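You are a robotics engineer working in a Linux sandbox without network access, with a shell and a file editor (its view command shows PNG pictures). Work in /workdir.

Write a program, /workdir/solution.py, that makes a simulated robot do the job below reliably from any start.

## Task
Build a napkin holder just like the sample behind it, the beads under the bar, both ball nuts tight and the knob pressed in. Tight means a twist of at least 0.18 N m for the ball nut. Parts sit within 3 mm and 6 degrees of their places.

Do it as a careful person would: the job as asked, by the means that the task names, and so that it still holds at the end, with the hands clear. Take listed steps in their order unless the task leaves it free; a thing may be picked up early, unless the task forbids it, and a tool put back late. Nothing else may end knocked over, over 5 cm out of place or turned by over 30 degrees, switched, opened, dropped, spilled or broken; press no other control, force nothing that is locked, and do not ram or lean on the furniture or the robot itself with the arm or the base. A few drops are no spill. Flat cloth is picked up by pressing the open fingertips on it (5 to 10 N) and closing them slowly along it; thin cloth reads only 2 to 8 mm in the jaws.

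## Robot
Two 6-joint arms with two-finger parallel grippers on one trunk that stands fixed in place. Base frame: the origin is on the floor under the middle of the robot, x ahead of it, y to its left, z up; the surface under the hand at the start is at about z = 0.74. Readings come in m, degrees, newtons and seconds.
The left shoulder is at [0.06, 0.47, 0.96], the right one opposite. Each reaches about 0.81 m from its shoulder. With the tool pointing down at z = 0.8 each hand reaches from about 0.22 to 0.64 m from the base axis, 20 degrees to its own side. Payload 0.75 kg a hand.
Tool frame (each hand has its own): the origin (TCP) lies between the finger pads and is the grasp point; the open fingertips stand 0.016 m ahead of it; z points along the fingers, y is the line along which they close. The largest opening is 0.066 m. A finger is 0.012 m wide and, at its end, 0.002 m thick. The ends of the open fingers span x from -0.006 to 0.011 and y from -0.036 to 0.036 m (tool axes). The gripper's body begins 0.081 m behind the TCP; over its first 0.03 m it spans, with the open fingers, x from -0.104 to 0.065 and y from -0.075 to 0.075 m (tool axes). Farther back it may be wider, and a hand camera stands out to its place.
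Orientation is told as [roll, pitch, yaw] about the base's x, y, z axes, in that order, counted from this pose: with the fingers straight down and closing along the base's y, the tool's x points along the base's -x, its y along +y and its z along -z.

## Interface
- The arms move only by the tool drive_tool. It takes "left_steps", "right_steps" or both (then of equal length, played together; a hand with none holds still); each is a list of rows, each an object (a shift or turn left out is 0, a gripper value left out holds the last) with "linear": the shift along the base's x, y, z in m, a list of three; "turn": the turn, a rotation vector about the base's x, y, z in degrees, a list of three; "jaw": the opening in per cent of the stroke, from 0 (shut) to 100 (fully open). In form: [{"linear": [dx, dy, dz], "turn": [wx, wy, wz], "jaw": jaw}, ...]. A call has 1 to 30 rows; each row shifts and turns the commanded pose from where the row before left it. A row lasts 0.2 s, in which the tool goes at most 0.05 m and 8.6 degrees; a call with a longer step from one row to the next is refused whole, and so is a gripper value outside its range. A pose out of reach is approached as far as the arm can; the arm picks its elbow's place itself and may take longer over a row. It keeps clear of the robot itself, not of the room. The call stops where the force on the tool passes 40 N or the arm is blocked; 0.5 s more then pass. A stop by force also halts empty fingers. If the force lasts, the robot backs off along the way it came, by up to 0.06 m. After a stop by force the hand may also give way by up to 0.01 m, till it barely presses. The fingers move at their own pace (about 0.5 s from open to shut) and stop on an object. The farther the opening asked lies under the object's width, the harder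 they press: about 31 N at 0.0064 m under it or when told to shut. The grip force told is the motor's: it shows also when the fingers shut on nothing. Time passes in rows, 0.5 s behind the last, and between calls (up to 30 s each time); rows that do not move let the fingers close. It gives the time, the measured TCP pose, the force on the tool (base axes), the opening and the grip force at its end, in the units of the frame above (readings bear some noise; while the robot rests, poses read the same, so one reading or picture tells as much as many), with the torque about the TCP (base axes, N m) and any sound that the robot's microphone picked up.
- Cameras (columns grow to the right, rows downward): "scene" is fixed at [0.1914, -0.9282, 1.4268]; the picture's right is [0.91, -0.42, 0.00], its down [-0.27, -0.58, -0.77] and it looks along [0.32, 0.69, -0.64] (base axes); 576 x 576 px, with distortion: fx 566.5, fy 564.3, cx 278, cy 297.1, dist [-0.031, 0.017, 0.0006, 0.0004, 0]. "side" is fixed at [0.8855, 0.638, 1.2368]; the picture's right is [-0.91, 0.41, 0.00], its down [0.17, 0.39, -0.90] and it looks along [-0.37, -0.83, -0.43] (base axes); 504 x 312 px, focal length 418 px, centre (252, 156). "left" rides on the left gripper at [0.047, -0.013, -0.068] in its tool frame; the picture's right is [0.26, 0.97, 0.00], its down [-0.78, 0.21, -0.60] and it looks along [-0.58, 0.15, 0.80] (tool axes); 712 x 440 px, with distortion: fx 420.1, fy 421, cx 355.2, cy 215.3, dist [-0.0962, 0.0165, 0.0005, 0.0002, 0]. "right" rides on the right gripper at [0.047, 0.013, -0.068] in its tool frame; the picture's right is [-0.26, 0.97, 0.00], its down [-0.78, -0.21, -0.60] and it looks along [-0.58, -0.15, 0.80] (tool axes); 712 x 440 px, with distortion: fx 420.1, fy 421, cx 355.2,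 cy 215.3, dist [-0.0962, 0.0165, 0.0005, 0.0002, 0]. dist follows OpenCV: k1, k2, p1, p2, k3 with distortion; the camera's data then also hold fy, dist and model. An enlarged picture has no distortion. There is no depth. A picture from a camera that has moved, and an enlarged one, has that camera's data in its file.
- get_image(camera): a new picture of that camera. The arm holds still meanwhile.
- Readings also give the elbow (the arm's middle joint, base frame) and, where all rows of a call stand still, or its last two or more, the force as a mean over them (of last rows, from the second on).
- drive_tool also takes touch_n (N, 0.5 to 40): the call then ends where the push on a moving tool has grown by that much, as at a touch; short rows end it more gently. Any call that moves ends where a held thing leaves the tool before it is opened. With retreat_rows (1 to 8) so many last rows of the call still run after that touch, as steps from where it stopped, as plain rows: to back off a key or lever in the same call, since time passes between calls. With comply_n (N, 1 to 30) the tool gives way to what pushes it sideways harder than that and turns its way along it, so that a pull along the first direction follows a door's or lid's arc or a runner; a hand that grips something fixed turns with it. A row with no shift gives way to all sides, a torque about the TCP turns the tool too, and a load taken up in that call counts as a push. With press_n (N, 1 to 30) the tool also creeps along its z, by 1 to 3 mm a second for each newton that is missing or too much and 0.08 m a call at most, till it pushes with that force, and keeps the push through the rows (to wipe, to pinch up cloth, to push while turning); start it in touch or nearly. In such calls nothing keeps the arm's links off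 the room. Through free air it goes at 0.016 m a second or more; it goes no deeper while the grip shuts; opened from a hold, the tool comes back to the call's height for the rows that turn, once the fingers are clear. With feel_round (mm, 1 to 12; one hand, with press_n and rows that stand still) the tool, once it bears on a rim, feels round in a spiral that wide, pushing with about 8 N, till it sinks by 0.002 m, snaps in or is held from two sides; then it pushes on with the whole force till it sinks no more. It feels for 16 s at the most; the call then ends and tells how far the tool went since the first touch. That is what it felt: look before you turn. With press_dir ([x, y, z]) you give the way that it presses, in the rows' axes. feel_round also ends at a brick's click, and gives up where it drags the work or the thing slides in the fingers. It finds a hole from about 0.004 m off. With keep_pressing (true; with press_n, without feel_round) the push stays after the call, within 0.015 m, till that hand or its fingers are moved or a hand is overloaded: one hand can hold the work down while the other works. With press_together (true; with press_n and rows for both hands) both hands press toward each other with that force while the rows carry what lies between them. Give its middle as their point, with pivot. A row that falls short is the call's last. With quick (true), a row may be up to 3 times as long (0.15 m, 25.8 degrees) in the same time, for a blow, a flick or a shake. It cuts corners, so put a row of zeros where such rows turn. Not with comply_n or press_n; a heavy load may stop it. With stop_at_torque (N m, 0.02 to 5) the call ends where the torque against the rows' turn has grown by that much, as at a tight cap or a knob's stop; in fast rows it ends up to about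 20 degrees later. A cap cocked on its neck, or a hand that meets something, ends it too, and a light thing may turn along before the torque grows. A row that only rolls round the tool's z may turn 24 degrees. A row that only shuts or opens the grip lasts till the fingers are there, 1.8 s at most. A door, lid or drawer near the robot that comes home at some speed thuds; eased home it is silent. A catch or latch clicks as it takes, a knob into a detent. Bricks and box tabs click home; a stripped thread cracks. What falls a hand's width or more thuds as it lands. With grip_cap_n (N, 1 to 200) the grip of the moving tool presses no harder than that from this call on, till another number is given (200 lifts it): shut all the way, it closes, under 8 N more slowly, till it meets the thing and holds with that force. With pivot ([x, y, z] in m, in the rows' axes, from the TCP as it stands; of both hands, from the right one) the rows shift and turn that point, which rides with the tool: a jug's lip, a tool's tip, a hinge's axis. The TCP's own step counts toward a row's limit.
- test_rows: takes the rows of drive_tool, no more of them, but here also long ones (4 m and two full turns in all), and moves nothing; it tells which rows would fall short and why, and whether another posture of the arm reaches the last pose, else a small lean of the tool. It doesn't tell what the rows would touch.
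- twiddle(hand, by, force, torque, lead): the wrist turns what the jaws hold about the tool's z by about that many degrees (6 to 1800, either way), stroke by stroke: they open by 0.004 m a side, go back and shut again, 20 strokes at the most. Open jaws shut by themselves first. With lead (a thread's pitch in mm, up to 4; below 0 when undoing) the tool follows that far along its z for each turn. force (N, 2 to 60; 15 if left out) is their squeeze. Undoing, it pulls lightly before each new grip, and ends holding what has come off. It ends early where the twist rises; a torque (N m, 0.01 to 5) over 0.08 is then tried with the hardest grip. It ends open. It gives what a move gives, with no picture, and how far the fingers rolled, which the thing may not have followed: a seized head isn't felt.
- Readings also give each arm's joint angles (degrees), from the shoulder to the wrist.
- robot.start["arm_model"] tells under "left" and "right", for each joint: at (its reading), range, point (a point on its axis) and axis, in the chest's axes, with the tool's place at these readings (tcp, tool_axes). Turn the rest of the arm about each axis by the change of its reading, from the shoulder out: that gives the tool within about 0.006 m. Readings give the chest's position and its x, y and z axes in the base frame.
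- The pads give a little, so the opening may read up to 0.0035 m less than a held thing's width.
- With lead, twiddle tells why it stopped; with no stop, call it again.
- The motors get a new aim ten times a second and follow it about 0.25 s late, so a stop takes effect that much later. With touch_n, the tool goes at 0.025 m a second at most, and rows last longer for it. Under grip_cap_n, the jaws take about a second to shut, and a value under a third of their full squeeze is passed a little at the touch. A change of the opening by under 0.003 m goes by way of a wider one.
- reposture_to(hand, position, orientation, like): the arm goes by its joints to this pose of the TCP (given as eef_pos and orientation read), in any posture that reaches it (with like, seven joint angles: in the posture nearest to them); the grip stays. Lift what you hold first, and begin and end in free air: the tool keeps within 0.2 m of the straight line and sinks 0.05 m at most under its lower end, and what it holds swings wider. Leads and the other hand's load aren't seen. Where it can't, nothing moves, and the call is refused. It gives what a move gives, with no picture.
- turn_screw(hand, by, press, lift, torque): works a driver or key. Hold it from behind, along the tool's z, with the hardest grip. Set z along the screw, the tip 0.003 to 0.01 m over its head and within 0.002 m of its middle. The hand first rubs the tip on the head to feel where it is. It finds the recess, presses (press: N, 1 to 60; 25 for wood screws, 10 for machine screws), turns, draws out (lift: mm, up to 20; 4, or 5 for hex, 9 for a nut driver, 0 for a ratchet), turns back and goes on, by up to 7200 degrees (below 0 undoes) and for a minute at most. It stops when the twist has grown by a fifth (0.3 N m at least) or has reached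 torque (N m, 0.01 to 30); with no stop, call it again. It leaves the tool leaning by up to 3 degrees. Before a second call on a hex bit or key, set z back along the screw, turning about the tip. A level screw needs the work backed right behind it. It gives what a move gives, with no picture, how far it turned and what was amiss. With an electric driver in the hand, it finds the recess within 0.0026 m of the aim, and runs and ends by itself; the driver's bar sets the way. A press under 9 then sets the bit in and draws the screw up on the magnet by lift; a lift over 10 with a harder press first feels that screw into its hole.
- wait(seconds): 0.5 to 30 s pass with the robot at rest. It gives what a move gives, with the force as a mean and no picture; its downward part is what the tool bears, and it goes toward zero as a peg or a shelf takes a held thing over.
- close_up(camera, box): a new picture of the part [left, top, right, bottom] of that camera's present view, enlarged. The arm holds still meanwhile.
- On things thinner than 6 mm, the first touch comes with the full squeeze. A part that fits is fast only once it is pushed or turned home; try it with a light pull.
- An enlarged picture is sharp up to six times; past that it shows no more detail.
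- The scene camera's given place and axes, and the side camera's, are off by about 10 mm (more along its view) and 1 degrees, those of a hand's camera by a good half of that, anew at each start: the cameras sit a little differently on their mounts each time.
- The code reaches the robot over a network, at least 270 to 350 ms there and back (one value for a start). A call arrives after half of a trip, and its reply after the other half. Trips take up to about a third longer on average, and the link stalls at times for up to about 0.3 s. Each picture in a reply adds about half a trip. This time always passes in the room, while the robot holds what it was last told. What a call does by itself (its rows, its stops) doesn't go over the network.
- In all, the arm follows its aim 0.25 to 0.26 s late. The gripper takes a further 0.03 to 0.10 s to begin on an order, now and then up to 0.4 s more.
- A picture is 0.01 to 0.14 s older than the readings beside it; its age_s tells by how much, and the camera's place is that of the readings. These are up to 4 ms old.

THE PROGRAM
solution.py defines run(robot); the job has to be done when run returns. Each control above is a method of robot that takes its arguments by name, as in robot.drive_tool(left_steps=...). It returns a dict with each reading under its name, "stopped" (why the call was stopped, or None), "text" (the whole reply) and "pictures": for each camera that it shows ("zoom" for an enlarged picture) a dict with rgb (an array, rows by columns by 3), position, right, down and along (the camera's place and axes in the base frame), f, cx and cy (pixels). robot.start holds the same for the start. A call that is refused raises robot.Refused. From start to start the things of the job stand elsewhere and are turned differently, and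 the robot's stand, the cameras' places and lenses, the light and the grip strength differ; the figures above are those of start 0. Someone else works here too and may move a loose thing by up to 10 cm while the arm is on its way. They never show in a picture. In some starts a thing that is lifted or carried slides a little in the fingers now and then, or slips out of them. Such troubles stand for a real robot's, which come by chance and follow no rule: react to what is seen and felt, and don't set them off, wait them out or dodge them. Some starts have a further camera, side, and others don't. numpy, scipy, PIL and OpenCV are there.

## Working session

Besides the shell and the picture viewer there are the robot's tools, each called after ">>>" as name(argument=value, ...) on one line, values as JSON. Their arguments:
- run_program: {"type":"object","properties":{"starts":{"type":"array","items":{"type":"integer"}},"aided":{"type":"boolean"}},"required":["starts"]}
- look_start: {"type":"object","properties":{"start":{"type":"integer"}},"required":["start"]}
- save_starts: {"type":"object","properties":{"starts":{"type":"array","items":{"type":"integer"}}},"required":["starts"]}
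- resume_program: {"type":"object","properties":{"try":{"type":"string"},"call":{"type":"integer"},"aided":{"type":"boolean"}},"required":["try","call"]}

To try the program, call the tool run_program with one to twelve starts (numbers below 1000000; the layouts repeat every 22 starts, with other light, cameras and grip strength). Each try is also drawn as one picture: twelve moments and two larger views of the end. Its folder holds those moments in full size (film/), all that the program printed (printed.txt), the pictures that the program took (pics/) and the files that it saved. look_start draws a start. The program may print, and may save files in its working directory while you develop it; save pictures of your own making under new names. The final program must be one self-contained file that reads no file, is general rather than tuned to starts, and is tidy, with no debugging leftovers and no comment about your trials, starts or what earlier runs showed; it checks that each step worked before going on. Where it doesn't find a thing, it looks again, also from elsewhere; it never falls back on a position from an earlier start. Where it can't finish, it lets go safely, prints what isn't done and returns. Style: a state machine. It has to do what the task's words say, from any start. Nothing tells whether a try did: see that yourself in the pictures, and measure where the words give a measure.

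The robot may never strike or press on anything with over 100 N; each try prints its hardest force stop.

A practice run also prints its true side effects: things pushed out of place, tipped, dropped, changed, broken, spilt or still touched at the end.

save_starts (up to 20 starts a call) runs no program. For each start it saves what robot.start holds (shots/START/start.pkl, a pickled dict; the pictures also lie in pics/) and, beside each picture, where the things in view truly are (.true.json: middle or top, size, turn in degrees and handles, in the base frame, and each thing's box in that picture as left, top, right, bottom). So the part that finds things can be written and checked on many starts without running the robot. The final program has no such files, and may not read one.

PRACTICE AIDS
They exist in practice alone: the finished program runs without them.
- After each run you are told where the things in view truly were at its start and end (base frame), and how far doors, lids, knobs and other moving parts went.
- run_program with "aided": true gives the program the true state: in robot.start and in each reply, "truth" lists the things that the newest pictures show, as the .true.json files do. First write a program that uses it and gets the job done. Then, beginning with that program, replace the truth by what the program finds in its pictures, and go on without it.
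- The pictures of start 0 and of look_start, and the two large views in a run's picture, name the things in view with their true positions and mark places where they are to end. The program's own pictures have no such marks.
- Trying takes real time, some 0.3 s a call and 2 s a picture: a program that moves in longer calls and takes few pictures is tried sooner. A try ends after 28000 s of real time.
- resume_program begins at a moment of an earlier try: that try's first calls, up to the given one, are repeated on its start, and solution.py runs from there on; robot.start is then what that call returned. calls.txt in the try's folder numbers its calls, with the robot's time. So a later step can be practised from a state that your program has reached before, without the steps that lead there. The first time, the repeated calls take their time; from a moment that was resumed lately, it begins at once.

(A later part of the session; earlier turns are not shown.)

View /workdir/view/p.png

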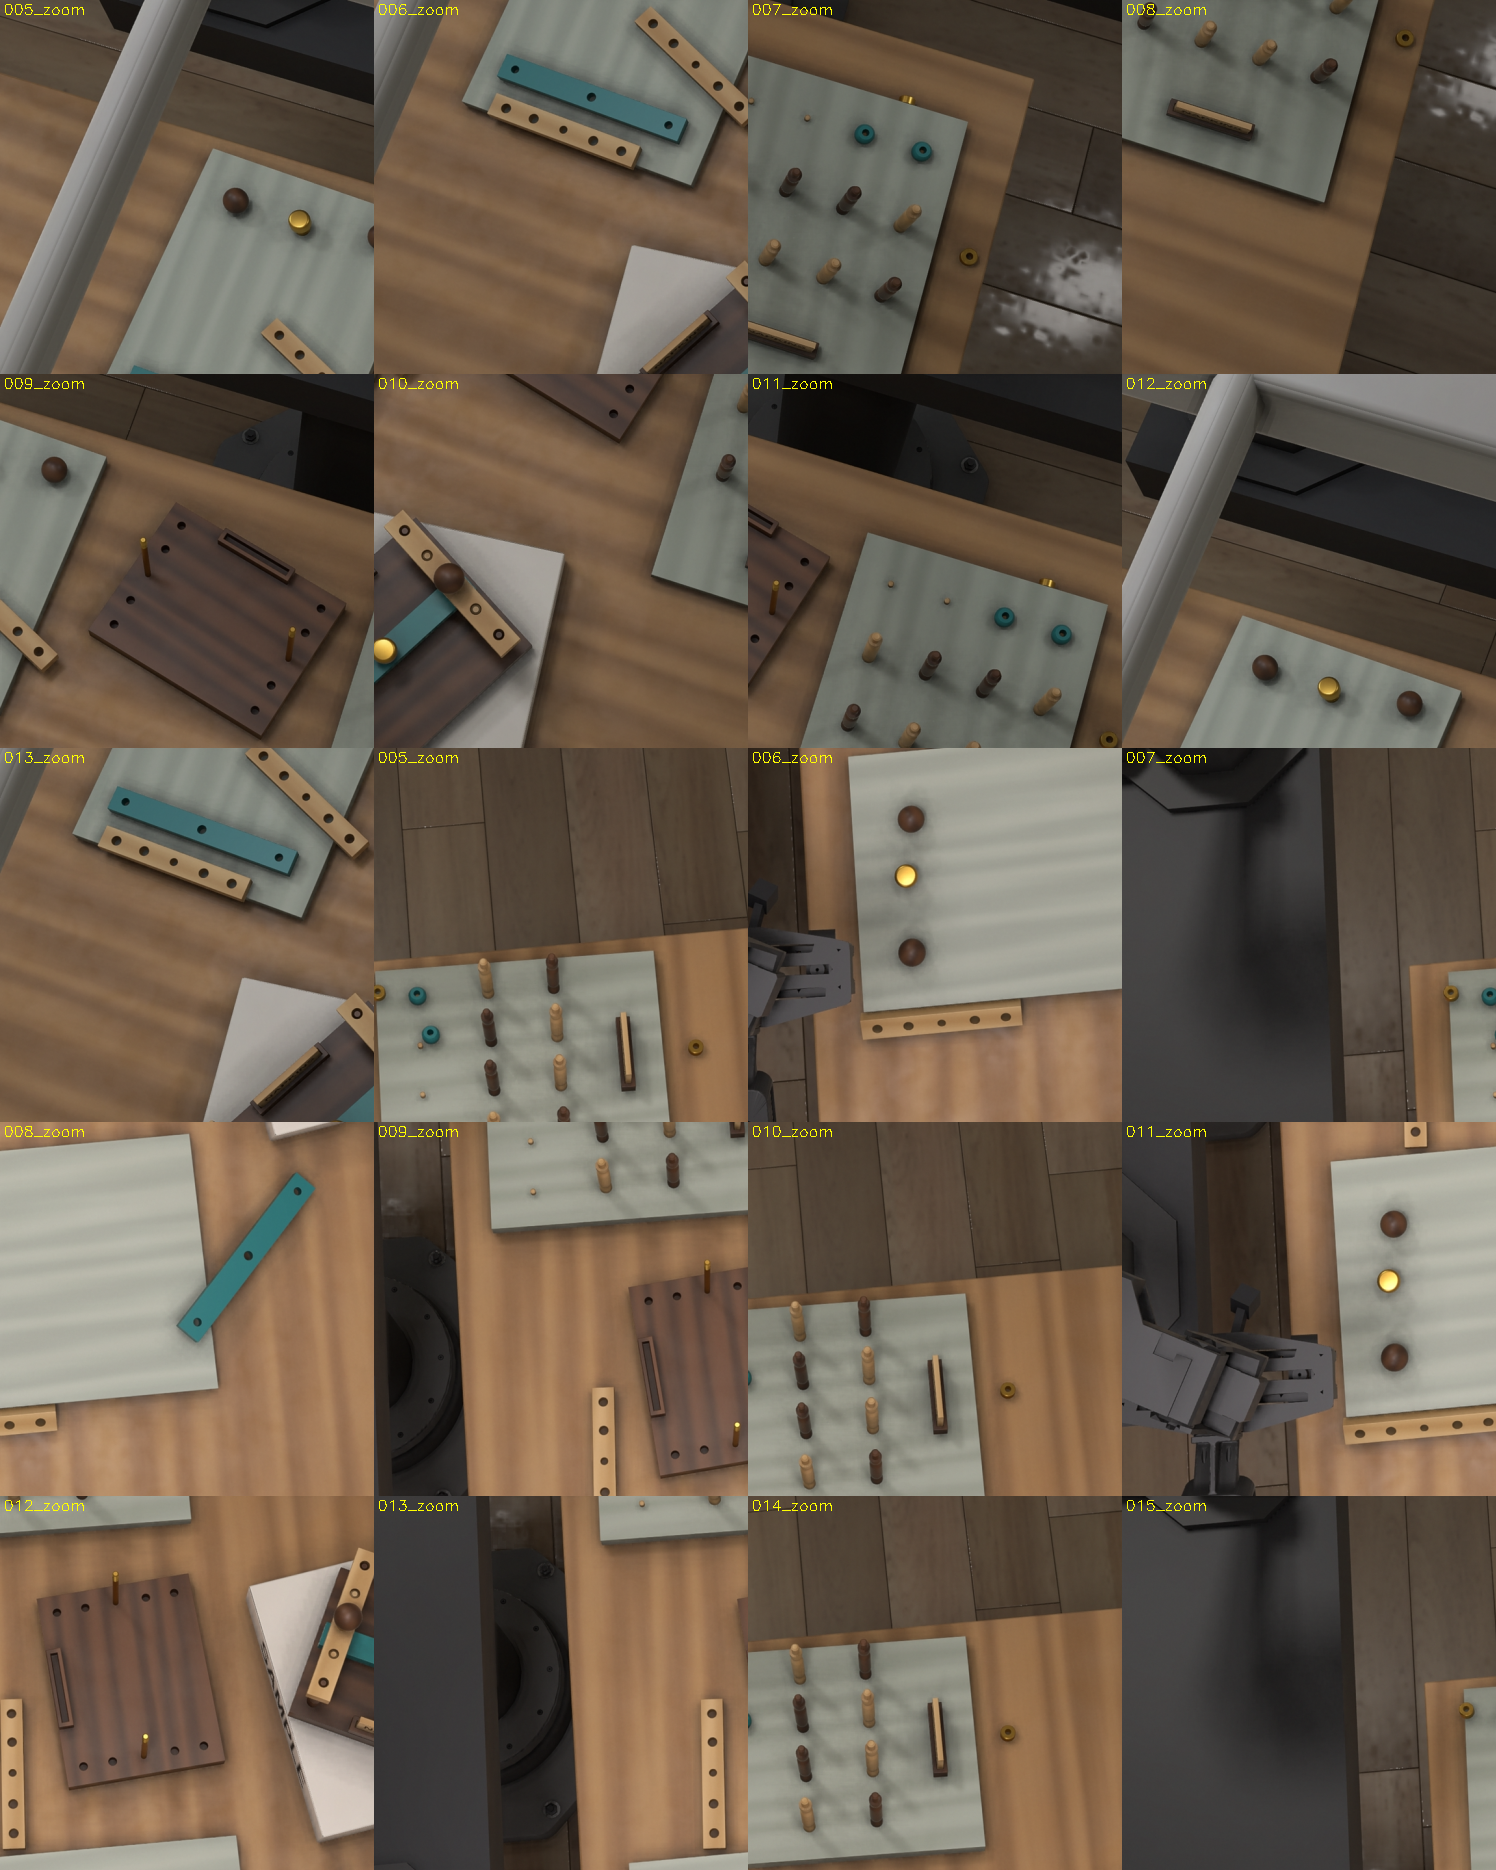

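```bash
cd /workdir; ls -la . src exp tools; cat tools/build.sh; cat src/a_geometry.py
```

```text
.:
total 92
drwxr-xr-x 10 agent agent  4096 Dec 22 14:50 .
drwxr-xr-x 22 root  root   4096 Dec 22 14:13 ..
drwxr-xr-x  2 agent agent  4096 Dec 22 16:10 exp
drwxr-xr-x  2 agent agent  4096 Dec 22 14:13 pics
drwxr-xr-x 43 agent agent  4096 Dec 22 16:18 runs
drwxr-xr-x 26 agent agent  4096 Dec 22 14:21 shots
-rw-r--r--  1 agent agent 46263 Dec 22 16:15 solution.py
drwxr-xr-x  2 agent agent  4096 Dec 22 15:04 src
drwxr-xr-x  3 agent agent  4096 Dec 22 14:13 start0
drwxr-xr-x  2 agent agent  4096 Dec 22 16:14 tools
drwxr-xr-x  2 agent agent  4096 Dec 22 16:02 view

exp:
total 48
drwxr-xr-x  2 agent agent 4096 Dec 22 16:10 .
drwxr-xr-x 10 agent agent 4096 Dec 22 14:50 ..
-rw-r--r--  1 agent agent 2623 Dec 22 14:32 calib.py
-rw-r--r--  1 agent agent 9737 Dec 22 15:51 common.py
-rw-r--r--  1 agent agent 2556 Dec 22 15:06 e1.py
-rw-r--r--  1 agent agent 1063 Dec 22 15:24 e2.py
-rw-r--r--  1 agent agent 3294 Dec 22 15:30 e3.py
-rw-r--r--  1 agent agent 5577 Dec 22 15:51 e4.py
-rw-r--r--  1 agent agent 2284 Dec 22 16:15 s1.py

src:
total 64
drwxr-xr-x  2 agent agent  4096 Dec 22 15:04 .
drwxr-xr-x 10 agent agent  4096 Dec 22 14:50 ..
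-rw-r--r--  1 agent agent  5422 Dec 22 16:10 a_geometry.py
-rw-r--r--  1 agent agent 19894 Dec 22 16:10 b_vision.py
-rw-r--r--  1 agent agent  4870 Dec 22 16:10 c_shapes.py
-rw-r--r--  1 agent agent  3003 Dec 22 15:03 d_calibration.py
-rw-r--r--  1 agent agent  1221 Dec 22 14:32 dev_log.py
-rw-r--r--  1 agent agent  9569 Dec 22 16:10 e_arm.py

tools:
total 124
drwxr-xr-x  2 agent agent 4096 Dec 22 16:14 .
drwxr-xr-x 10 agent agent 4096 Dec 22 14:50 ..
-rwxr-xr-x  1 agent agent  274 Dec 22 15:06 build.sh
-rw-r--r--  1 agent agent 3463 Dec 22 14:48 lib.py
-rw-r--r--  1 agent agent  568 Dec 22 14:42 logs.py
-rw-r--r--  1 agent agent  481 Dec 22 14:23 m.py
-rw-r--r--  1 agent agent  317 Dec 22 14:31 m2.py
-rw-r--r--  1 agent agent  722 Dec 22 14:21 mont.py
-rw-r--r--  1 agent agent 1411 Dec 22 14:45 t_cal.py
-rw-r--r--  1 agent agent 2334 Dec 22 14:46 t_cal2.py
-rw-r--r--  1 agent agent 2163 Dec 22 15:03 t_ekf.py
-rw-r--r--  1 agent agent  514 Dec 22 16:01 t_f3.py
-rw-r--r--  1 agent agent 2105 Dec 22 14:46 t_fing.py
-rw-r--r--  1 agent agent  751 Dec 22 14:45 t_fing0.py
-rw-r--r--  1 agent agent 3450 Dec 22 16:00 t_fing2.py
-rw-r--r--  1 agent agent 1533 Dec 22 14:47 t_fric.py
-rw-r--r--  1 agent agent  531 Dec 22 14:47 t_fric2.py
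-rw-r--r--  1 agent agent 1426 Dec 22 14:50 t_g.py
-rw-r--r--  1 agent agent  353 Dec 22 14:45 t_geo.py
-rw-r--r--  1 agent agent  637 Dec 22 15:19 t_j.py
-rw-r--r--  1 agent agent 2139 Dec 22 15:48 t_k.py
-rw-r--r--  1 agent agent  661 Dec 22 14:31 t_kin.py
-rw-r--r--  1 agent agent 1282 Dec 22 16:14 t_mask.py
-rw-r--r--  1 agent agent 1854 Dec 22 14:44 t_pnp.py
-rw-r--r--  1 agent agent 1556 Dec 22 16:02 t_prof.py
-rw-r--r--  1 agent agent  575 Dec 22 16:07 t_roll.py
-rw-r--r--  1 agent agent 2047 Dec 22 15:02 t_sp.py
-rw-r--r--  1 agent agent 1014 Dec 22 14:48 t_top.py
-rw-r--r--  1 agent agent  987 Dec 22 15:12 t_v.py
-rw-r--r--  1 agent agent  706 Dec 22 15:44 t_v2.py
-rw-r--r--  1 agent agent  946 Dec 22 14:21 truth.py
#!/bin/bash
# build.sh [dev file]: without an argument, the final program
cd /workdir
if [ -z "$1" ]; then cat src/[a-z]_*.py > solution.py; else cat src/[a-z]_*.py src/dev_log.py "$@" > solution.py; fi
python3 -c "import ast;ast.parse(open('/workdir/solution.py').read())"
import itertools
import math

import cv2
import numpy as np
from scipy.optimize import least_squares
from scipy.spatial import ConvexHull
from scipy.spatial.transform import Rotation

cv2.setNumThreads(1)

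# ---------------------------------------------------------------- rigid motions

UP = np.array([0.0, 0.0, 1.0])
TOOL_DOWN = np.diag([-1.0, 1.0, -1.0])
DEG = math.pi / 180
MM = 0.001
SAME = np.eye(4)


def vec(*values):
    return np.array(values, float)


def norm(v):
    return float(np.linalg.norm(v))


def unit(v):
    return np.asarray(v, float) / (np.linalg.norm(v, axis=-1, keepdims=True) + 1e-12)


def wrap(angle, period=2 * math.pi):
    return (angle + period / 2) % period - period / 2


def rot(rotvec):
    return cv2.Rodrigues(np.asarray(rotvec, float))[0]


def rotvec(R):
    return Rotation.from_matrix(R).as_rotvec()


def rot_x(a):
    c, s = math.cos(a), math.sin(a)
    return np.array([[1, 0, 0], [0, c, -s], [0, s, c]])


def rot_y(a):
    c, s = math.cos(a), math.sin(a)
    return np.array([[c, 0, s], [0, 1, 0], [-s, 0, c]])


def rot_z(a):
    c, s = math.cos(a), math.sin(a)
    return np.array([[c, -s, 0], [s, c, 0], [0, 0, 1]])


def pose(p=(0, 0, 0), R=None):
    T = np.eye(4)
    T[:3, 3] = p
    if R is not None:
        T[:3, :3] = R
    return T


def inv(T):
    return pose(-T[:3, :3].T @ T[:3, 3], T[:3, :3].T)


def apply(T, points):
    return np.asarray(points, float) @ T[:3, :3].T + T[:3, 3]


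def shifted(T, shift):
    moved = T.copy()
    moved[..., :3, 3] += shift
    return moved


def nudged(T, step):
    """T shifted by step[:3] and turned about its own origin by step[3:], both in the outer axes."""
    return pose(T[:3, 3] + step[:3], rot(step[3:]) @ T[:3, :3])


def difference(A, B):
    """The step that nudges B into A."""
    return np.r_[A[:3, 3] - B[:3, 3], rotvec(A[:3, :3] @ B[:3, :3].T)]


def yaw_of(T):
    return math.atan2(T[1, 0], T[0, 0])


def heading(a):
    return vec(math.cos(a), math.sin(a), 0)


def turn_between(a, b):
    """The least rotation that takes direction a to direction b."""
    axis = np.cross(a, b)
    return rot(unit(axis) * math.atan2(norm(axis), float(np.dot(a, b))))


def tool_axes(yaw, tilt=0.0, lean=0.0):
    """Fingers down; the camera looks toward yaw, the fingertips are tilted that way and leant to its left."""
    return rot_z(yaw) @ rot_y(-tilt) @ rot_x(lean) @ TOOL_DOWN


# ---------------------------------------------------------------- arm kinematics


class Kinematics:
    """Waist, shoulder, elbow and a spherical wrist; angles in radians, counted alike for both arms."""

    def __init__(self, model, chest):
        points = np.array(model["point"], float)
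        at = np.array(model["at"], float) * DEG
        self.shoulder = np.round(points[1] + chest, 3)
        upper = points[3] - points[1]
        self.upper = norm(upper)
        self.crank = math.atan2(norm(upper[:2]), upper[2]) - at[1]
        self.fore = norm(points[5] - points[3])
        self.hand = norm(np.array(model["tcp"]) - points[5])
        side = math.copysign(1, model["axis"][0][2])
        self.signs = vec(side, 1, 1, side, 1, side)
        limits = np.array(model["range"], float)[[0, 1, 3, 4, 5, 6]] * DEG
        self.low, self.high = limits[:, 0], limits[:, 1]

    def from_reading(self, angles):
        return np.array(angles, float)[[0, 1, 3, 4, 5, 6]] * DEG * self.signs

    def chain(self, q):
        """The tool's pose, and a point on each joint's axis with that axis."""
        waist = rot_z(q[0])
        elbow = self.shoulder + waist @ rot_y(q[1] + self.crank) @ UP * self.upper
        fore = waist @ rot_y(q[1] + q[2])
        wrist = elbow + fore[:, 2] * self.fore
        rolled = fore @ rot_z(q[3])
        R = rolled @ rot_y(q[4]) @ rot_z(q[5])
        points = np.array([self.shoulder, self.shoulder, elbow, wrist, wrist, wrist])
        axes = np.array([UP, waist[:, 1], waist[:, 1], fore[:, 2], rolled[:, 1], R[:, 2]])
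        return pose(wrist + R[:, 2] * self.hand, R), points, axes

    def forward(self, q):
        return self.chain(q)[0]

    def jacobian(self, q):
        T, points, axes = self.chain(q)
        return np.vstack([np.cross(axes, T[:3, 3] - points).T, axes.T])

    def inverse(self, T):
        """Joint angles with the elbow up and the wrist bent down, for a pose or a stack of them; nan beyond the arm's length."""
        d = T[..., :3, 3] - T[..., :3, 2] * self.hand - self.shoulder
        span = np.linalg.norm(d, axis=-1)
        span = np.where((span > 0.05) & (span < self.upper + self.fore), span, np.nan)
        at_shoulder = np.arccos((self.upper ** 2 + span ** 2 - self.fore ** 2) / (2 * self.upper * span))
        at_elbow = np.arccos((self.upper ** 2 + self.fore ** 2 - span ** 2) / (2 * self.upper * self.fore))
        q0 = np.arctan2(d[..., 1], d[..., 0])
        q1 = np.arctan2(np.hypot(d[..., 0], d[..., 1]), d[..., 2]) - at_shoulder - self.crank
        q2 = math.pi - at_elbow + self.crank
        c0, s0, c, s = (f(a)[..., None] for a in (q0, q1 + q2) for f in (np.cos, np.sin))
        outward, y = c0 * T[..., 0, :3] + s0 * T[..., 1, :3], c0 * T[..., 1, :3] - s0 * T[..., 0, :3]
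        x, z = c * outward - s * T[..., 2, :3], s * outward + c * T[..., 2, :3]
        return np.stack([q0, q1, q2, np.arctan2(y[..., 2], x[..., 2]), np.arccos(np.clip(z[..., 2], -1, 1)),
                         np.arctan2(z[..., 1], -z[..., 0])], -1)
```

```bash
cd /workdir; cat src/b_vision.py
```

```text
# ---------------------------------------------------------------- shapes


def box_corners(low, high):
    return np.array([[x, y, z] for x in (low[0], high[0]) for y in (low[1], high[1]) for z in (low[2], high[2])], float)


class Shape:
    """What a camera can see of a rigid thing: sharp edges, round surfaces, and convex solids that hide what lies behind."""

    def __init__(self):
        self.edges = np.zeros((0, 4, 3))      # point, tangent, and the normals of the two faces that meet there
        self.darker = np.zeros((0, 3))        # the side on which an edge is known to be the darker
        self.rounds = []                      # (axis position, rows of radius, height, radial and axial normal)
        self.balls = []                       # (centre, radius, lowest z, highest z)
        self.solids = []                      # corner points of convex pieces
        self._planes = None

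    def _add(self, points, tangents, first, second, darker=0.0):
        rows = np.stack([np.broadcast_to(a, points.shape) for a in (points, tangents, first, second)], 1)
        self.edges = np.concatenate([self.edges, rows])
        self.darker = np.concatenate([self.darker, np.broadcast_to(darker, points.shape)])
        return self

    def line(self, a, b, first, second, step=0.002, darker=0.0):
        a, b = np.asarray(a, float), np.asarray(b, float)
        n = max(2, int(norm(b - a) / step))
        return self._add(a + np.outer((np.arange(n) + 0.5) / n, b - a), unit(b - a), first, second, darker)

    def circle(self, centre, radius, facing=1, hole=False, dark=True, n=20):
        a = np.arange(n) * 2 * math.pi / n
        out = np.c_[np.cos(a), np.sin(a), np.zeros(n)]
        return self._add(centre + out * radius, np.cross(UP, out), UP * facing, UP * facing if hole else out,
                         -out if hole and dark else 0.0)

    def rim(self, z, radius, first, second, n=40):
        """A circle about z where two faces meet; their normals are given as at the circle's point on the x axis."""
        a = np.arange(n) * 2 * math.pi / n
        out = np.c_[np.cos(a), np.sin(a), np.zeros(n)]
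        return self._add(out * radius + UP * z, np.cross(UP, out), *(unit(out * f[0] + UP * f[2]) for f in (first, second)))

    def box(self, low, high, bottom=True, step=0.002, solid=True):
        ends = np.array([low, high], float)
        axes = np.eye(3)
        for k in range(3):
            i, j = (k + 1) % 3, (k + 2) % 3
            for si in (0, 1):
                for sj in (0, 1):
                    a, b = ends.copy()
                    a[i] = b[i] = ends[si, i]
                    a[j] = b[j] = ends[sj, j]
                    if bottom or k == 2 or a[2] > ends[0, 2]:
                        self.line(a, b, axes[i] * (2 * si - 1), axes[j] * (2 * sj - 1), step)
        if solid:
            self.solids.append(box_corners(low, high))
        return self

    def round(self, profile, at=(0, 0, 0), step=0.001):
        """A surface turned about z through the profile's (radius, height) points, from the bottom up."""
        profile = np.array(profile, float)
        for a, b in zip(profile, profile[1:]):
            n = max(1, int(norm(b - a) / step))
            outward = unit(vec(b[1] - a[1], a[0] - b[0]))
            rows = np.c_[a + np.outer((np.arange(n) + 0.5) / n, b - a), np.tile(outward, (n, 1))]
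            if self.rounds and np.array_equal(self.rounds[-1][0], at):
                rows = np.vstack([self.rounds.pop()[1], rows])
            self.rounds.append((np.array(at, float), rows))
        return self

    def ball(self, centre, radius, low=-1.0, high=1.0):
        self.balls.append((np.array(centre, float), radius, low, high))
        return self

    def post(self, radius, low, high, at=(0, 0, 0), top_radius=None):
        """A round solid about z."""
        a = np.arange(10) * math.pi / 5
        ring = np.c_[np.cos(a), np.sin(a), np.zeros(10)]
        self.solids.append(np.vstack([ring * radius + UP * low, ring * (top_radius or radius) + UP * high]) + at)
        return self

    def planes(self):
        if self._planes is None:
            self._planes = [np.unique(np.round(ConvexHull(s).equations, 6), axis=0) for s in self.solids]
        return self._planes

    def outline(self, eye):
        """Points on the contours seen from eye, the normals across them, and whether the darker side is known."""
        P, tangent, first, second = self.edges.transpose(1, 0, 2)
        look = unit(eye - P)
        front = np.maximum((first * look).sum(1), (second * look).sum(1)) > 0.08
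        across = unit(np.cross(tangent, look))
        points, normals, signs = [P[front]], [across[front]], [-np.sign((across * self.darker).sum(1))[front]]
        for at, rows in self.rounds:
            e = eye - at
            r, z, nr, nz = rows.T
            c = (nr * r + nz * (z - e[2])) / (nr * norm(e[:2]) + 1e-9)
            seen = np.abs(c) < 1
            for side in (-1, 1):
                a = math.atan2(e[1], e[0]) + side * np.arccos(c[seen])
                out = np.c_[np.cos(a), np.sin(a), np.zeros(len(a))]
                points.append(at + out * r[seen, None] + np.outer(z[seen], UP))
                normals.append(out * nr[seen, None] + np.outer(nz[seen], UP))
        for centre, radius, low, high in self.balls:
            d = eye - centre
            u = unit(np.cross(d, vec(0.31, 0.53, 0.79)))
            a = np.arange(64) * math.pi / 32
            s = radius / norm(d)
            out = (np.outer(np.cos(a), u) + np.outer(np.sin(a), np.cross(unit(d), u))) * math.sqrt(max(0, 1 - s * s)) + unit(d) * s
            on = centre + out * radius
            keep = (on[:, 2] > low) & (on[:, 2] < high)
            points.append(on[keep])
            normals.append(out[keep])
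        points, normals = np.vstack(points), np.vstack(normals)
        return points, normals, np.r_[signs[0], np.zeros(len(points) - len(signs[0]))]

    def hides(self, eye, points, margin, clear=0.0015):
        """Which points are out of eye's sight behind the solids, these grown by margin."""
        hidden = np.zeros(len(points), bool)
        rays = points - eye
        length = np.linalg.norm(rays, axis=1)
        for corners, planes in zip(self.solids, self.planes()):
            centre = corners.mean(0) - eye
            near = np.flatnonzero(centre @ centre - (rays @ centre / length) ** 2
                                  < (np.linalg.norm(corners - eye - centre, axis=1).max() + abs(margin)) ** 2)
            if not len(near):
                continue
            rate = rays[near] @ planes[:, :3].T
            rate[np.abs(rate) < 1e-12] = 1e-12
            t = (margin - planes[:, 3] - planes[:, :3] @ eye) / rate
            enter = np.where(rate < 0, t, -np.inf).max(1)
            leave = np.where(rate > 0, t, np.inf).min(1)
            hidden[near] |= (enter < leave) & (leave > 0) & (enter < 1 - (clear + 2 * max(margin, 0)) / length[near])
        return hidden


# ---------------------------------------------------------------- pictures

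TRUST = 0.15    # neighbouring contour points share their errors, so each counts as this much of a measurement


class View:
    """A picture and the pose of the camera that took it."""

    def __init__(self, picture):
        self.rgb = np.ascontiguousarray(picture["rgb"])
        self.height, self.width = self.rgb.shape[:2]
        self.f = vec(picture["f"], picture.get("fy") or picture["f"])
        self.centre = vec(picture["cx"], picture["cy"])
        self.dist = np.array(picture["dist"] if picture.get("dist") is not None else np.zeros(5), float)
        u, _, vt = np.linalg.svd(np.c_[picture["right"], picture["down"], picture["along"]])
        self.T = pose(picture["position"], u @ vt)
        self.smooth = cv2.GaussianBlur(self.rgb.astype(np.float32), (0, 0), 0.7)
        self.blind = np.zeros((self.height, self.width), bool)
        self._maps = {}

    def pixels(self, local):
        """Where points given in the camera's axes fall in the picture."""
        xy = local[:, :2] / np.maximum(local[:, 2:], 1e-3)
        if self.dist.any():
            k1, k2, p1, p2, k3 = self.dist
            x, y = xy.T
            r2 = np.minimum(x * x + y * y, 2.0)
            xy = xy * (1 + r2 * (k1 + r2 * (k2 + r2 * k3)))[:, None] + np.c_[
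                2 * p1 * x * y + p2 * (r2 + 2 * x * x), p1 * (r2 + 2 * y * y) + 2 * p2 * x * y]
        return xy * self.f + self.centre

    def project(self, points):
        return self.pixels(apply(inv(self.T), np.atleast_2d(points)))

    def rays(self, pixels):
        K = np.array([[self.f[0], 0, self.centre[0]], [0, self.f[1], self.centre[1]], [0, 0, 1]])
        xy = cv2.undistortPoints(np.asarray(pixels, float).reshape(-1, 1, 2), K, self.dist)[:, 0]
        return unit(np.c_[xy, np.ones(len(xy))]) @ self.T[:3, :3].T

    def on_level(self, pixels, z):
        rays = self.rays(pixels)
        return self.T[:3, 3] + rays * ((z - self.T[2, 3]) / rays[:, 2])[:, None]

    def shows(self, pixels, border=3):
        inside = ((pixels >= border) & (pixels < (self.width - border - 1, self.height - border - 1))).all(1)
        u, v = np.round(pixels[inside]).astype(int).T
        inside[inside] = ~self.blind[v, u]
        return inside

    def sample(self, pixels):
        grid = np.asarray(pixels, np.float32)
        flat = grid.ndim == 2
        grid = grid[:, None] if flat else grid
        values = cv2.remap(self.smooth, grid[..., 0], grid[..., 1], cv2.INTER_LINEAR, borderMode=cv2.BORDER_REPLICATE)
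        return values[:, 0] if flat else values

    def edge_maps(self, step):
        """How surely an edge of each of eight directions lies near each place, on a grid of step pixels."""
        if step not in self._maps:
            self._maps[step] = edge_maps(self.smooth, step)
        return self._maps[step]


def contrast(change, level):
    """The strength of a colour change relative to the brightness around it; a change of hue counts the more."""
    relative = change / (level + 14)
    grey = relative.mean(-1)
    return np.sqrt(grey ** 2 + 2.0 * ((relative - grey[..., None]) ** 2).sum(-1)), grey


def edge_maps(image, step):
    level = cv2.blur(image, (7, 7))
    gx, gy = (cv2.Sobel(image, cv2.CV_32F, i, 1 - i, scale=1 / 8) / (level + 14) for i in (1, 0))
    gx, gy = (np.dstack([g.mean(2), 1.4 * (g - g.mean(2, keepdims=True))]) for g in (gx, gy))
    xx, yy, xy = (gx * gx).sum(2), (gy * gy).sum(2), (gx * gy).sum(2)
    strength = np.sqrt(xx + yy)
    strength = np.maximum(strength - cv2.blur(strength, (9, 9)), 0)
    strength = strength ** 2 / (strength ** 2 + 0.02 ** 2)
    direction = np.arctan2(2 * xy, xx - yy)
    maps = []
    for k in range(8):
        layer = strength * np.maximum(np.cos(direction - k * math.pi / 4), 0) ** 2
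        layer = cv2.dilate(layer.astype(np.float32), np.ones((step | 1, step | 1), np.uint8))
        maps.append(cv2.GaussianBlur(layer, (0, 0), 0.5 * step)[::step, ::step])
    return np.array(maps)


class Fit:
    """The result of matching shapes to a picture."""

    def __init__(self, T, information, support, count, cost, pull=np.zeros(6)):
        self.T, self.information, self.support, self.count, self.cost = T, information, support, count, cost
        self.pull = pull

    def measurement(self):
        """The pose that the picture alone tells, and its covariance."""
        covariance = np.linalg.inv(self.information + np.linalg.inv(spread(0.05, 30)))
        return nudged(self.T, covariance @ self.pull), covariance / TRUST

    @property
    def merit(self):
        return (self.support - 0.35) * self.count - self.cost


def contour(view, members, T, others=(), spacing=4.0):
    """The visible contour of members (shape, pose within T): points in T's axes, pixel normals, darker sides, owners."""
    to_camera = inv(view.T) @ T
    eye = inv(to_camera)[:3, 3]
    rows = []
    for owner, (shape, M) in enumerate(members):
        P, N, sign = shape.outline(apply(inv(M), eye))
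        rows.append(np.c_[apply(M, P), N @ M[:3, :3].T, sign, np.full(len(P), owner)])
    rows = np.vstack(rows)
    local = apply(to_camera, rows[:, :3])
    pixels = view.pixels(local)
    keep = (local[:, 2] > 0.02) & view.shows(pixels)
    rows, local, pixels = rows[keep], local[keep], pixels[keep]
    normals = unit((rows[:, 3:6] @ to_camera[:3, :3].T)[:, :2])
    cell = np.c_[pixels // spacing, np.arctan2(normals[:, 1], normals[:, 0]) // 0.8] @ vec(1e6, 1e2, 1)
    keep = np.sort(np.unique(cell, return_index=True)[1])
    rows, normals = rows[keep], normals[keep]
    hidden = np.zeros(len(rows), bool)
    for shape, M in members:
        hidden |= shape.hides(apply(inv(M), eye), apply(inv(M), rows[:, :3]), -0.0003)
    for shape, M, margin in others:
        back = inv(M) @ T
        hidden |= shape.hides(apply(back, eye), apply(back, rows[:, :3]), margin)
    return rows[~hidden, :3], normals[~hidden], rows[~hidden, 6], rows[~hidden, 7].astype(int)


def edge_candidates(view, pixels, normals, signs, reach):
    """Offsets along each normal at which the picture has an edge, and how much each is to be believed."""
    offsets = np.arange(-reach - 4, reach + 5, dtype=np.float32)
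    line = pixels[:, None] + normals[:, None] * offsets[None, :, None]
    along = np.c_[-normals[:, 1], normals[:, 0]][:, None] * 0.9
    ahead, behind = view.sample(line + along), view.sample(line - along)
    colours = (view.sample(line) + ahead + behind) / 3
    level = cv2.blur(colours, (7, 1))[:, 1:-1]
    strength, grey = contrast((colours[:, 2:] - colours[:, :-2]) / 2, level)
    sideways = contrast((ahead - behind)[:, 1:-1] / 1.8, level)[0]
    left, mid, right = strength[:, 2:-4], strength[:, 3:-3], strength[:, 4:-2]
    sharp = np.maximum(mid - np.minimum(strength[:, :-6], strength[:, 6:]), 0)
    belief = sharp ** 2 / (sharp ** 2 + 0.018 ** 2) * (0.6 + 0.4 * np.tanh(sharp / 0.1))
    belief *= (mid >= left) & (mid > right) & (grey[:, 3:-3] * signs[:, None] >= 0) & (sideways[:, 3:-3] < 0.8 * mid)
    belief *= view.shows(line[:, 4:-4].reshape(-1, 2), 1).reshape(belief.shape)
    return offsets[4:-4] + 0.5 * (left - right) / np.minimum(left - 2 * mid + right, -1e-9) * (belief > 0), belief


def pixel_rates(view, T, points, normals):
    """How far each point moves along its pixel normal as T is nudged."""
    world = apply(T, points)
    local = apply(inv(view.T), world)
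    pixels = view.pixels(local)
    rate = np.stack([((view.pixels(local + axis * 1e-5) - pixels) * normals).sum(1) / 1e-5 for axis in np.eye(3)], 1)
    rate = rate @ view.T[:3, :3].T
    return pixels, np.c_[rate, np.cross(world - T[:3, 3], rate)]


def refine(view, members, T, prior, covariance, others=(), reaches=(9, 5, 3), spacing=4.0):
    """Slide the members' pose from T onto the picture's edges, held by a prior pose with that covariance."""
    precision = np.linalg.inv(covariance)
    result = Fit(T, np.zeros((6, 6)), 0.0, 0, 0.0)
    for reach in reaches:
        points, normals, signs, _ = contour(view, members, T, others, spacing)
        if len(points) < 6:
            return result
        pixels, J = pixel_rates(view, T, points, normals)
        offsets, belief = edge_candidates(view, pixels, normals, signs, reach)
        away, step = difference(T, prior), np.zeros(6)
        for width in np.geomspace(reach * 0.6, max(0.8, reach * 0.22), 6):
            miss = offsets - (J @ step)[:, None]
            like = belief * np.exp(-0.5 * (miss / width) ** 2)
            total = like.sum(1)
            weight = total / (total + 0.15) / (width ** 2 + 0.5)
            information = (J * weight[:, None]).T @ J
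            pull = J.T @ (weight * (like * miss).sum(1) / (total + 1e-9))
            step += np.linalg.solve(information + precision, pull - precision @ (away + step))
        T = nudged(T, step)
        close = (belief * np.exp(-0.5 * ((offsets - (J @ step)[:, None]) / 1.2) ** 2)).max(1)
        away = difference(T, prior)
        result = Fit(T, information, float(np.minimum(close / 0.6, 1).mean()), len(points),
                     0.5 * away @ precision @ away, precision @ away)
    return result


def search(view, members, T, covariance, others=(), most=3, step=3):
    """Poses near T at which the members' contour, shifted, turned and scaled as a whole, lies on the picture's edges."""
    points, normals, _, _ = contour(view, members, T, others, 7.0)
    if len(points) < 6:
        return []
    pick = np.linspace(0, len(points) - 1, min(len(points), 160)).astype(int)
    points, normals = points[pick], normals[pick]
    pixels, Ju = pixel_rates(view, T, points, vec(1, 0))
    Jv = pixel_rates(view, T, points, vec(0, 1))[1]
    J = np.stack([Ju, Jv], 1)
    mean = J.mean(0)
    root = np.linalg.cholesky(covariance)
    _, spread, modes = np.linalg.svd((J - mean).reshape(-1, 6) @ root / math.sqrt(len(points)), full_matrices=False)
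    shift_covariance = mean @ covariance @ mean.T + np.eye(2)
    span = np.minimum(np.ceil(3 * np.sqrt(np.diag(shift_covariance)) / step).astype(int), 40)
    maps = np.pad(view.edge_maps(step), ((0, 0), (90, 90), (90, 90)))
    layer = np.round(np.arctan2(normals[:, 1], normals[:, 0]) / (math.pi / 8)).astype(int) % 8
    windows = np.lib.stride_tricks.sliding_window_view(maps, (2 * span[1] + 1, 2 * span[0] + 1), (1, 2))
    shifts = np.stack(np.meshgrid(np.arange(-span[0], span[0] + 1), np.arange(-span[1], span[1] + 1)), -1) * step
    penalty = 0.004 * np.einsum("...i,ij,...j", shifts, np.linalg.inv(shift_covariance), shifts)
    counts = [min(int(2.2 * s / (1.1 * step) + 0.5), limit) for s, limit in zip(spread, (4, 3, 1))]
    found = []
    for amounts in itertools.product(*(np.linspace(-2.2, 2.2, 2 * n + 1) if n else [0.0] for n in counts)):
        bend = root @ (modes[:3].T @ amounts)
        moved = pixels + (J - mean) @ bend
        u, v = np.clip(np.round(moved / step).astype(int) + 90 - span, 0, np.array(windows.shape[2:0:-1]) - 1).T
        score = windows[layer, v, u].mean(0) - penalty - 0.004 * np.dot(amounts, amounts)
        best = np.unravel_index(score.argmax(), score.shape)
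        found.append((score[best], moved + shifts[best]))
    poses, taken = [], []
    for _, moved in sorted(found, key=lambda item: -item[0]):
        if all(np.abs(moved - other).mean() > 1.5 * step for other in taken):
            taken.append(moved)
            guess = T
            for _ in range(2):
                now = view.project(apply(guess, points))
                A = J.reshape(-1, 6) / 4
                guess = nudged(guess, np.linalg.solve(A.T @ A + np.linalg.inv(covariance), A.T @ (moved - now).ravel() / 4
                                                      - np.linalg.solve(covariance, difference(guess, T))))
            poses.append(guess)
            if len(poses) == most:
                break
    return poses


def locate(view, members, T, covariance, others=(), wide=True):
    """The pose near T that best explains the picture."""
    guesses = [T] + (search(view, members, T, covariance, others) if wide else [])
    fits = [refine(view, members, guess, T, covariance, others, (7, 4), 6.0) for guess in guesses]
    return refine(view, members, max(fits, key=lambda fit: fit.merit).T, T, covariance, others, (3, 3), 3.0)


def spread(shift, turn, about=None, T=None):
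    """A covariance of nudges from their sizes in m and degrees; with about, T turns about that point instead."""
    C = np.diag(np.r_[np.broadcast_to(shift, 3), np.broadcast_to(turn, 3) * DEG] ** 2)
    return C if about is None else carried(C, about, T[:3, 3])


def lever(start, end):
    """Maps a nudge about the point start to the same motion as a nudge about the point end."""
    A = np.eye(6)
    A[:3, 3:] = np.cross(np.eye(3), end - start).T
    return A


def carried(covariance, start, end):
    return lever(start, end) @ covariance @ lever(start, end).T
```

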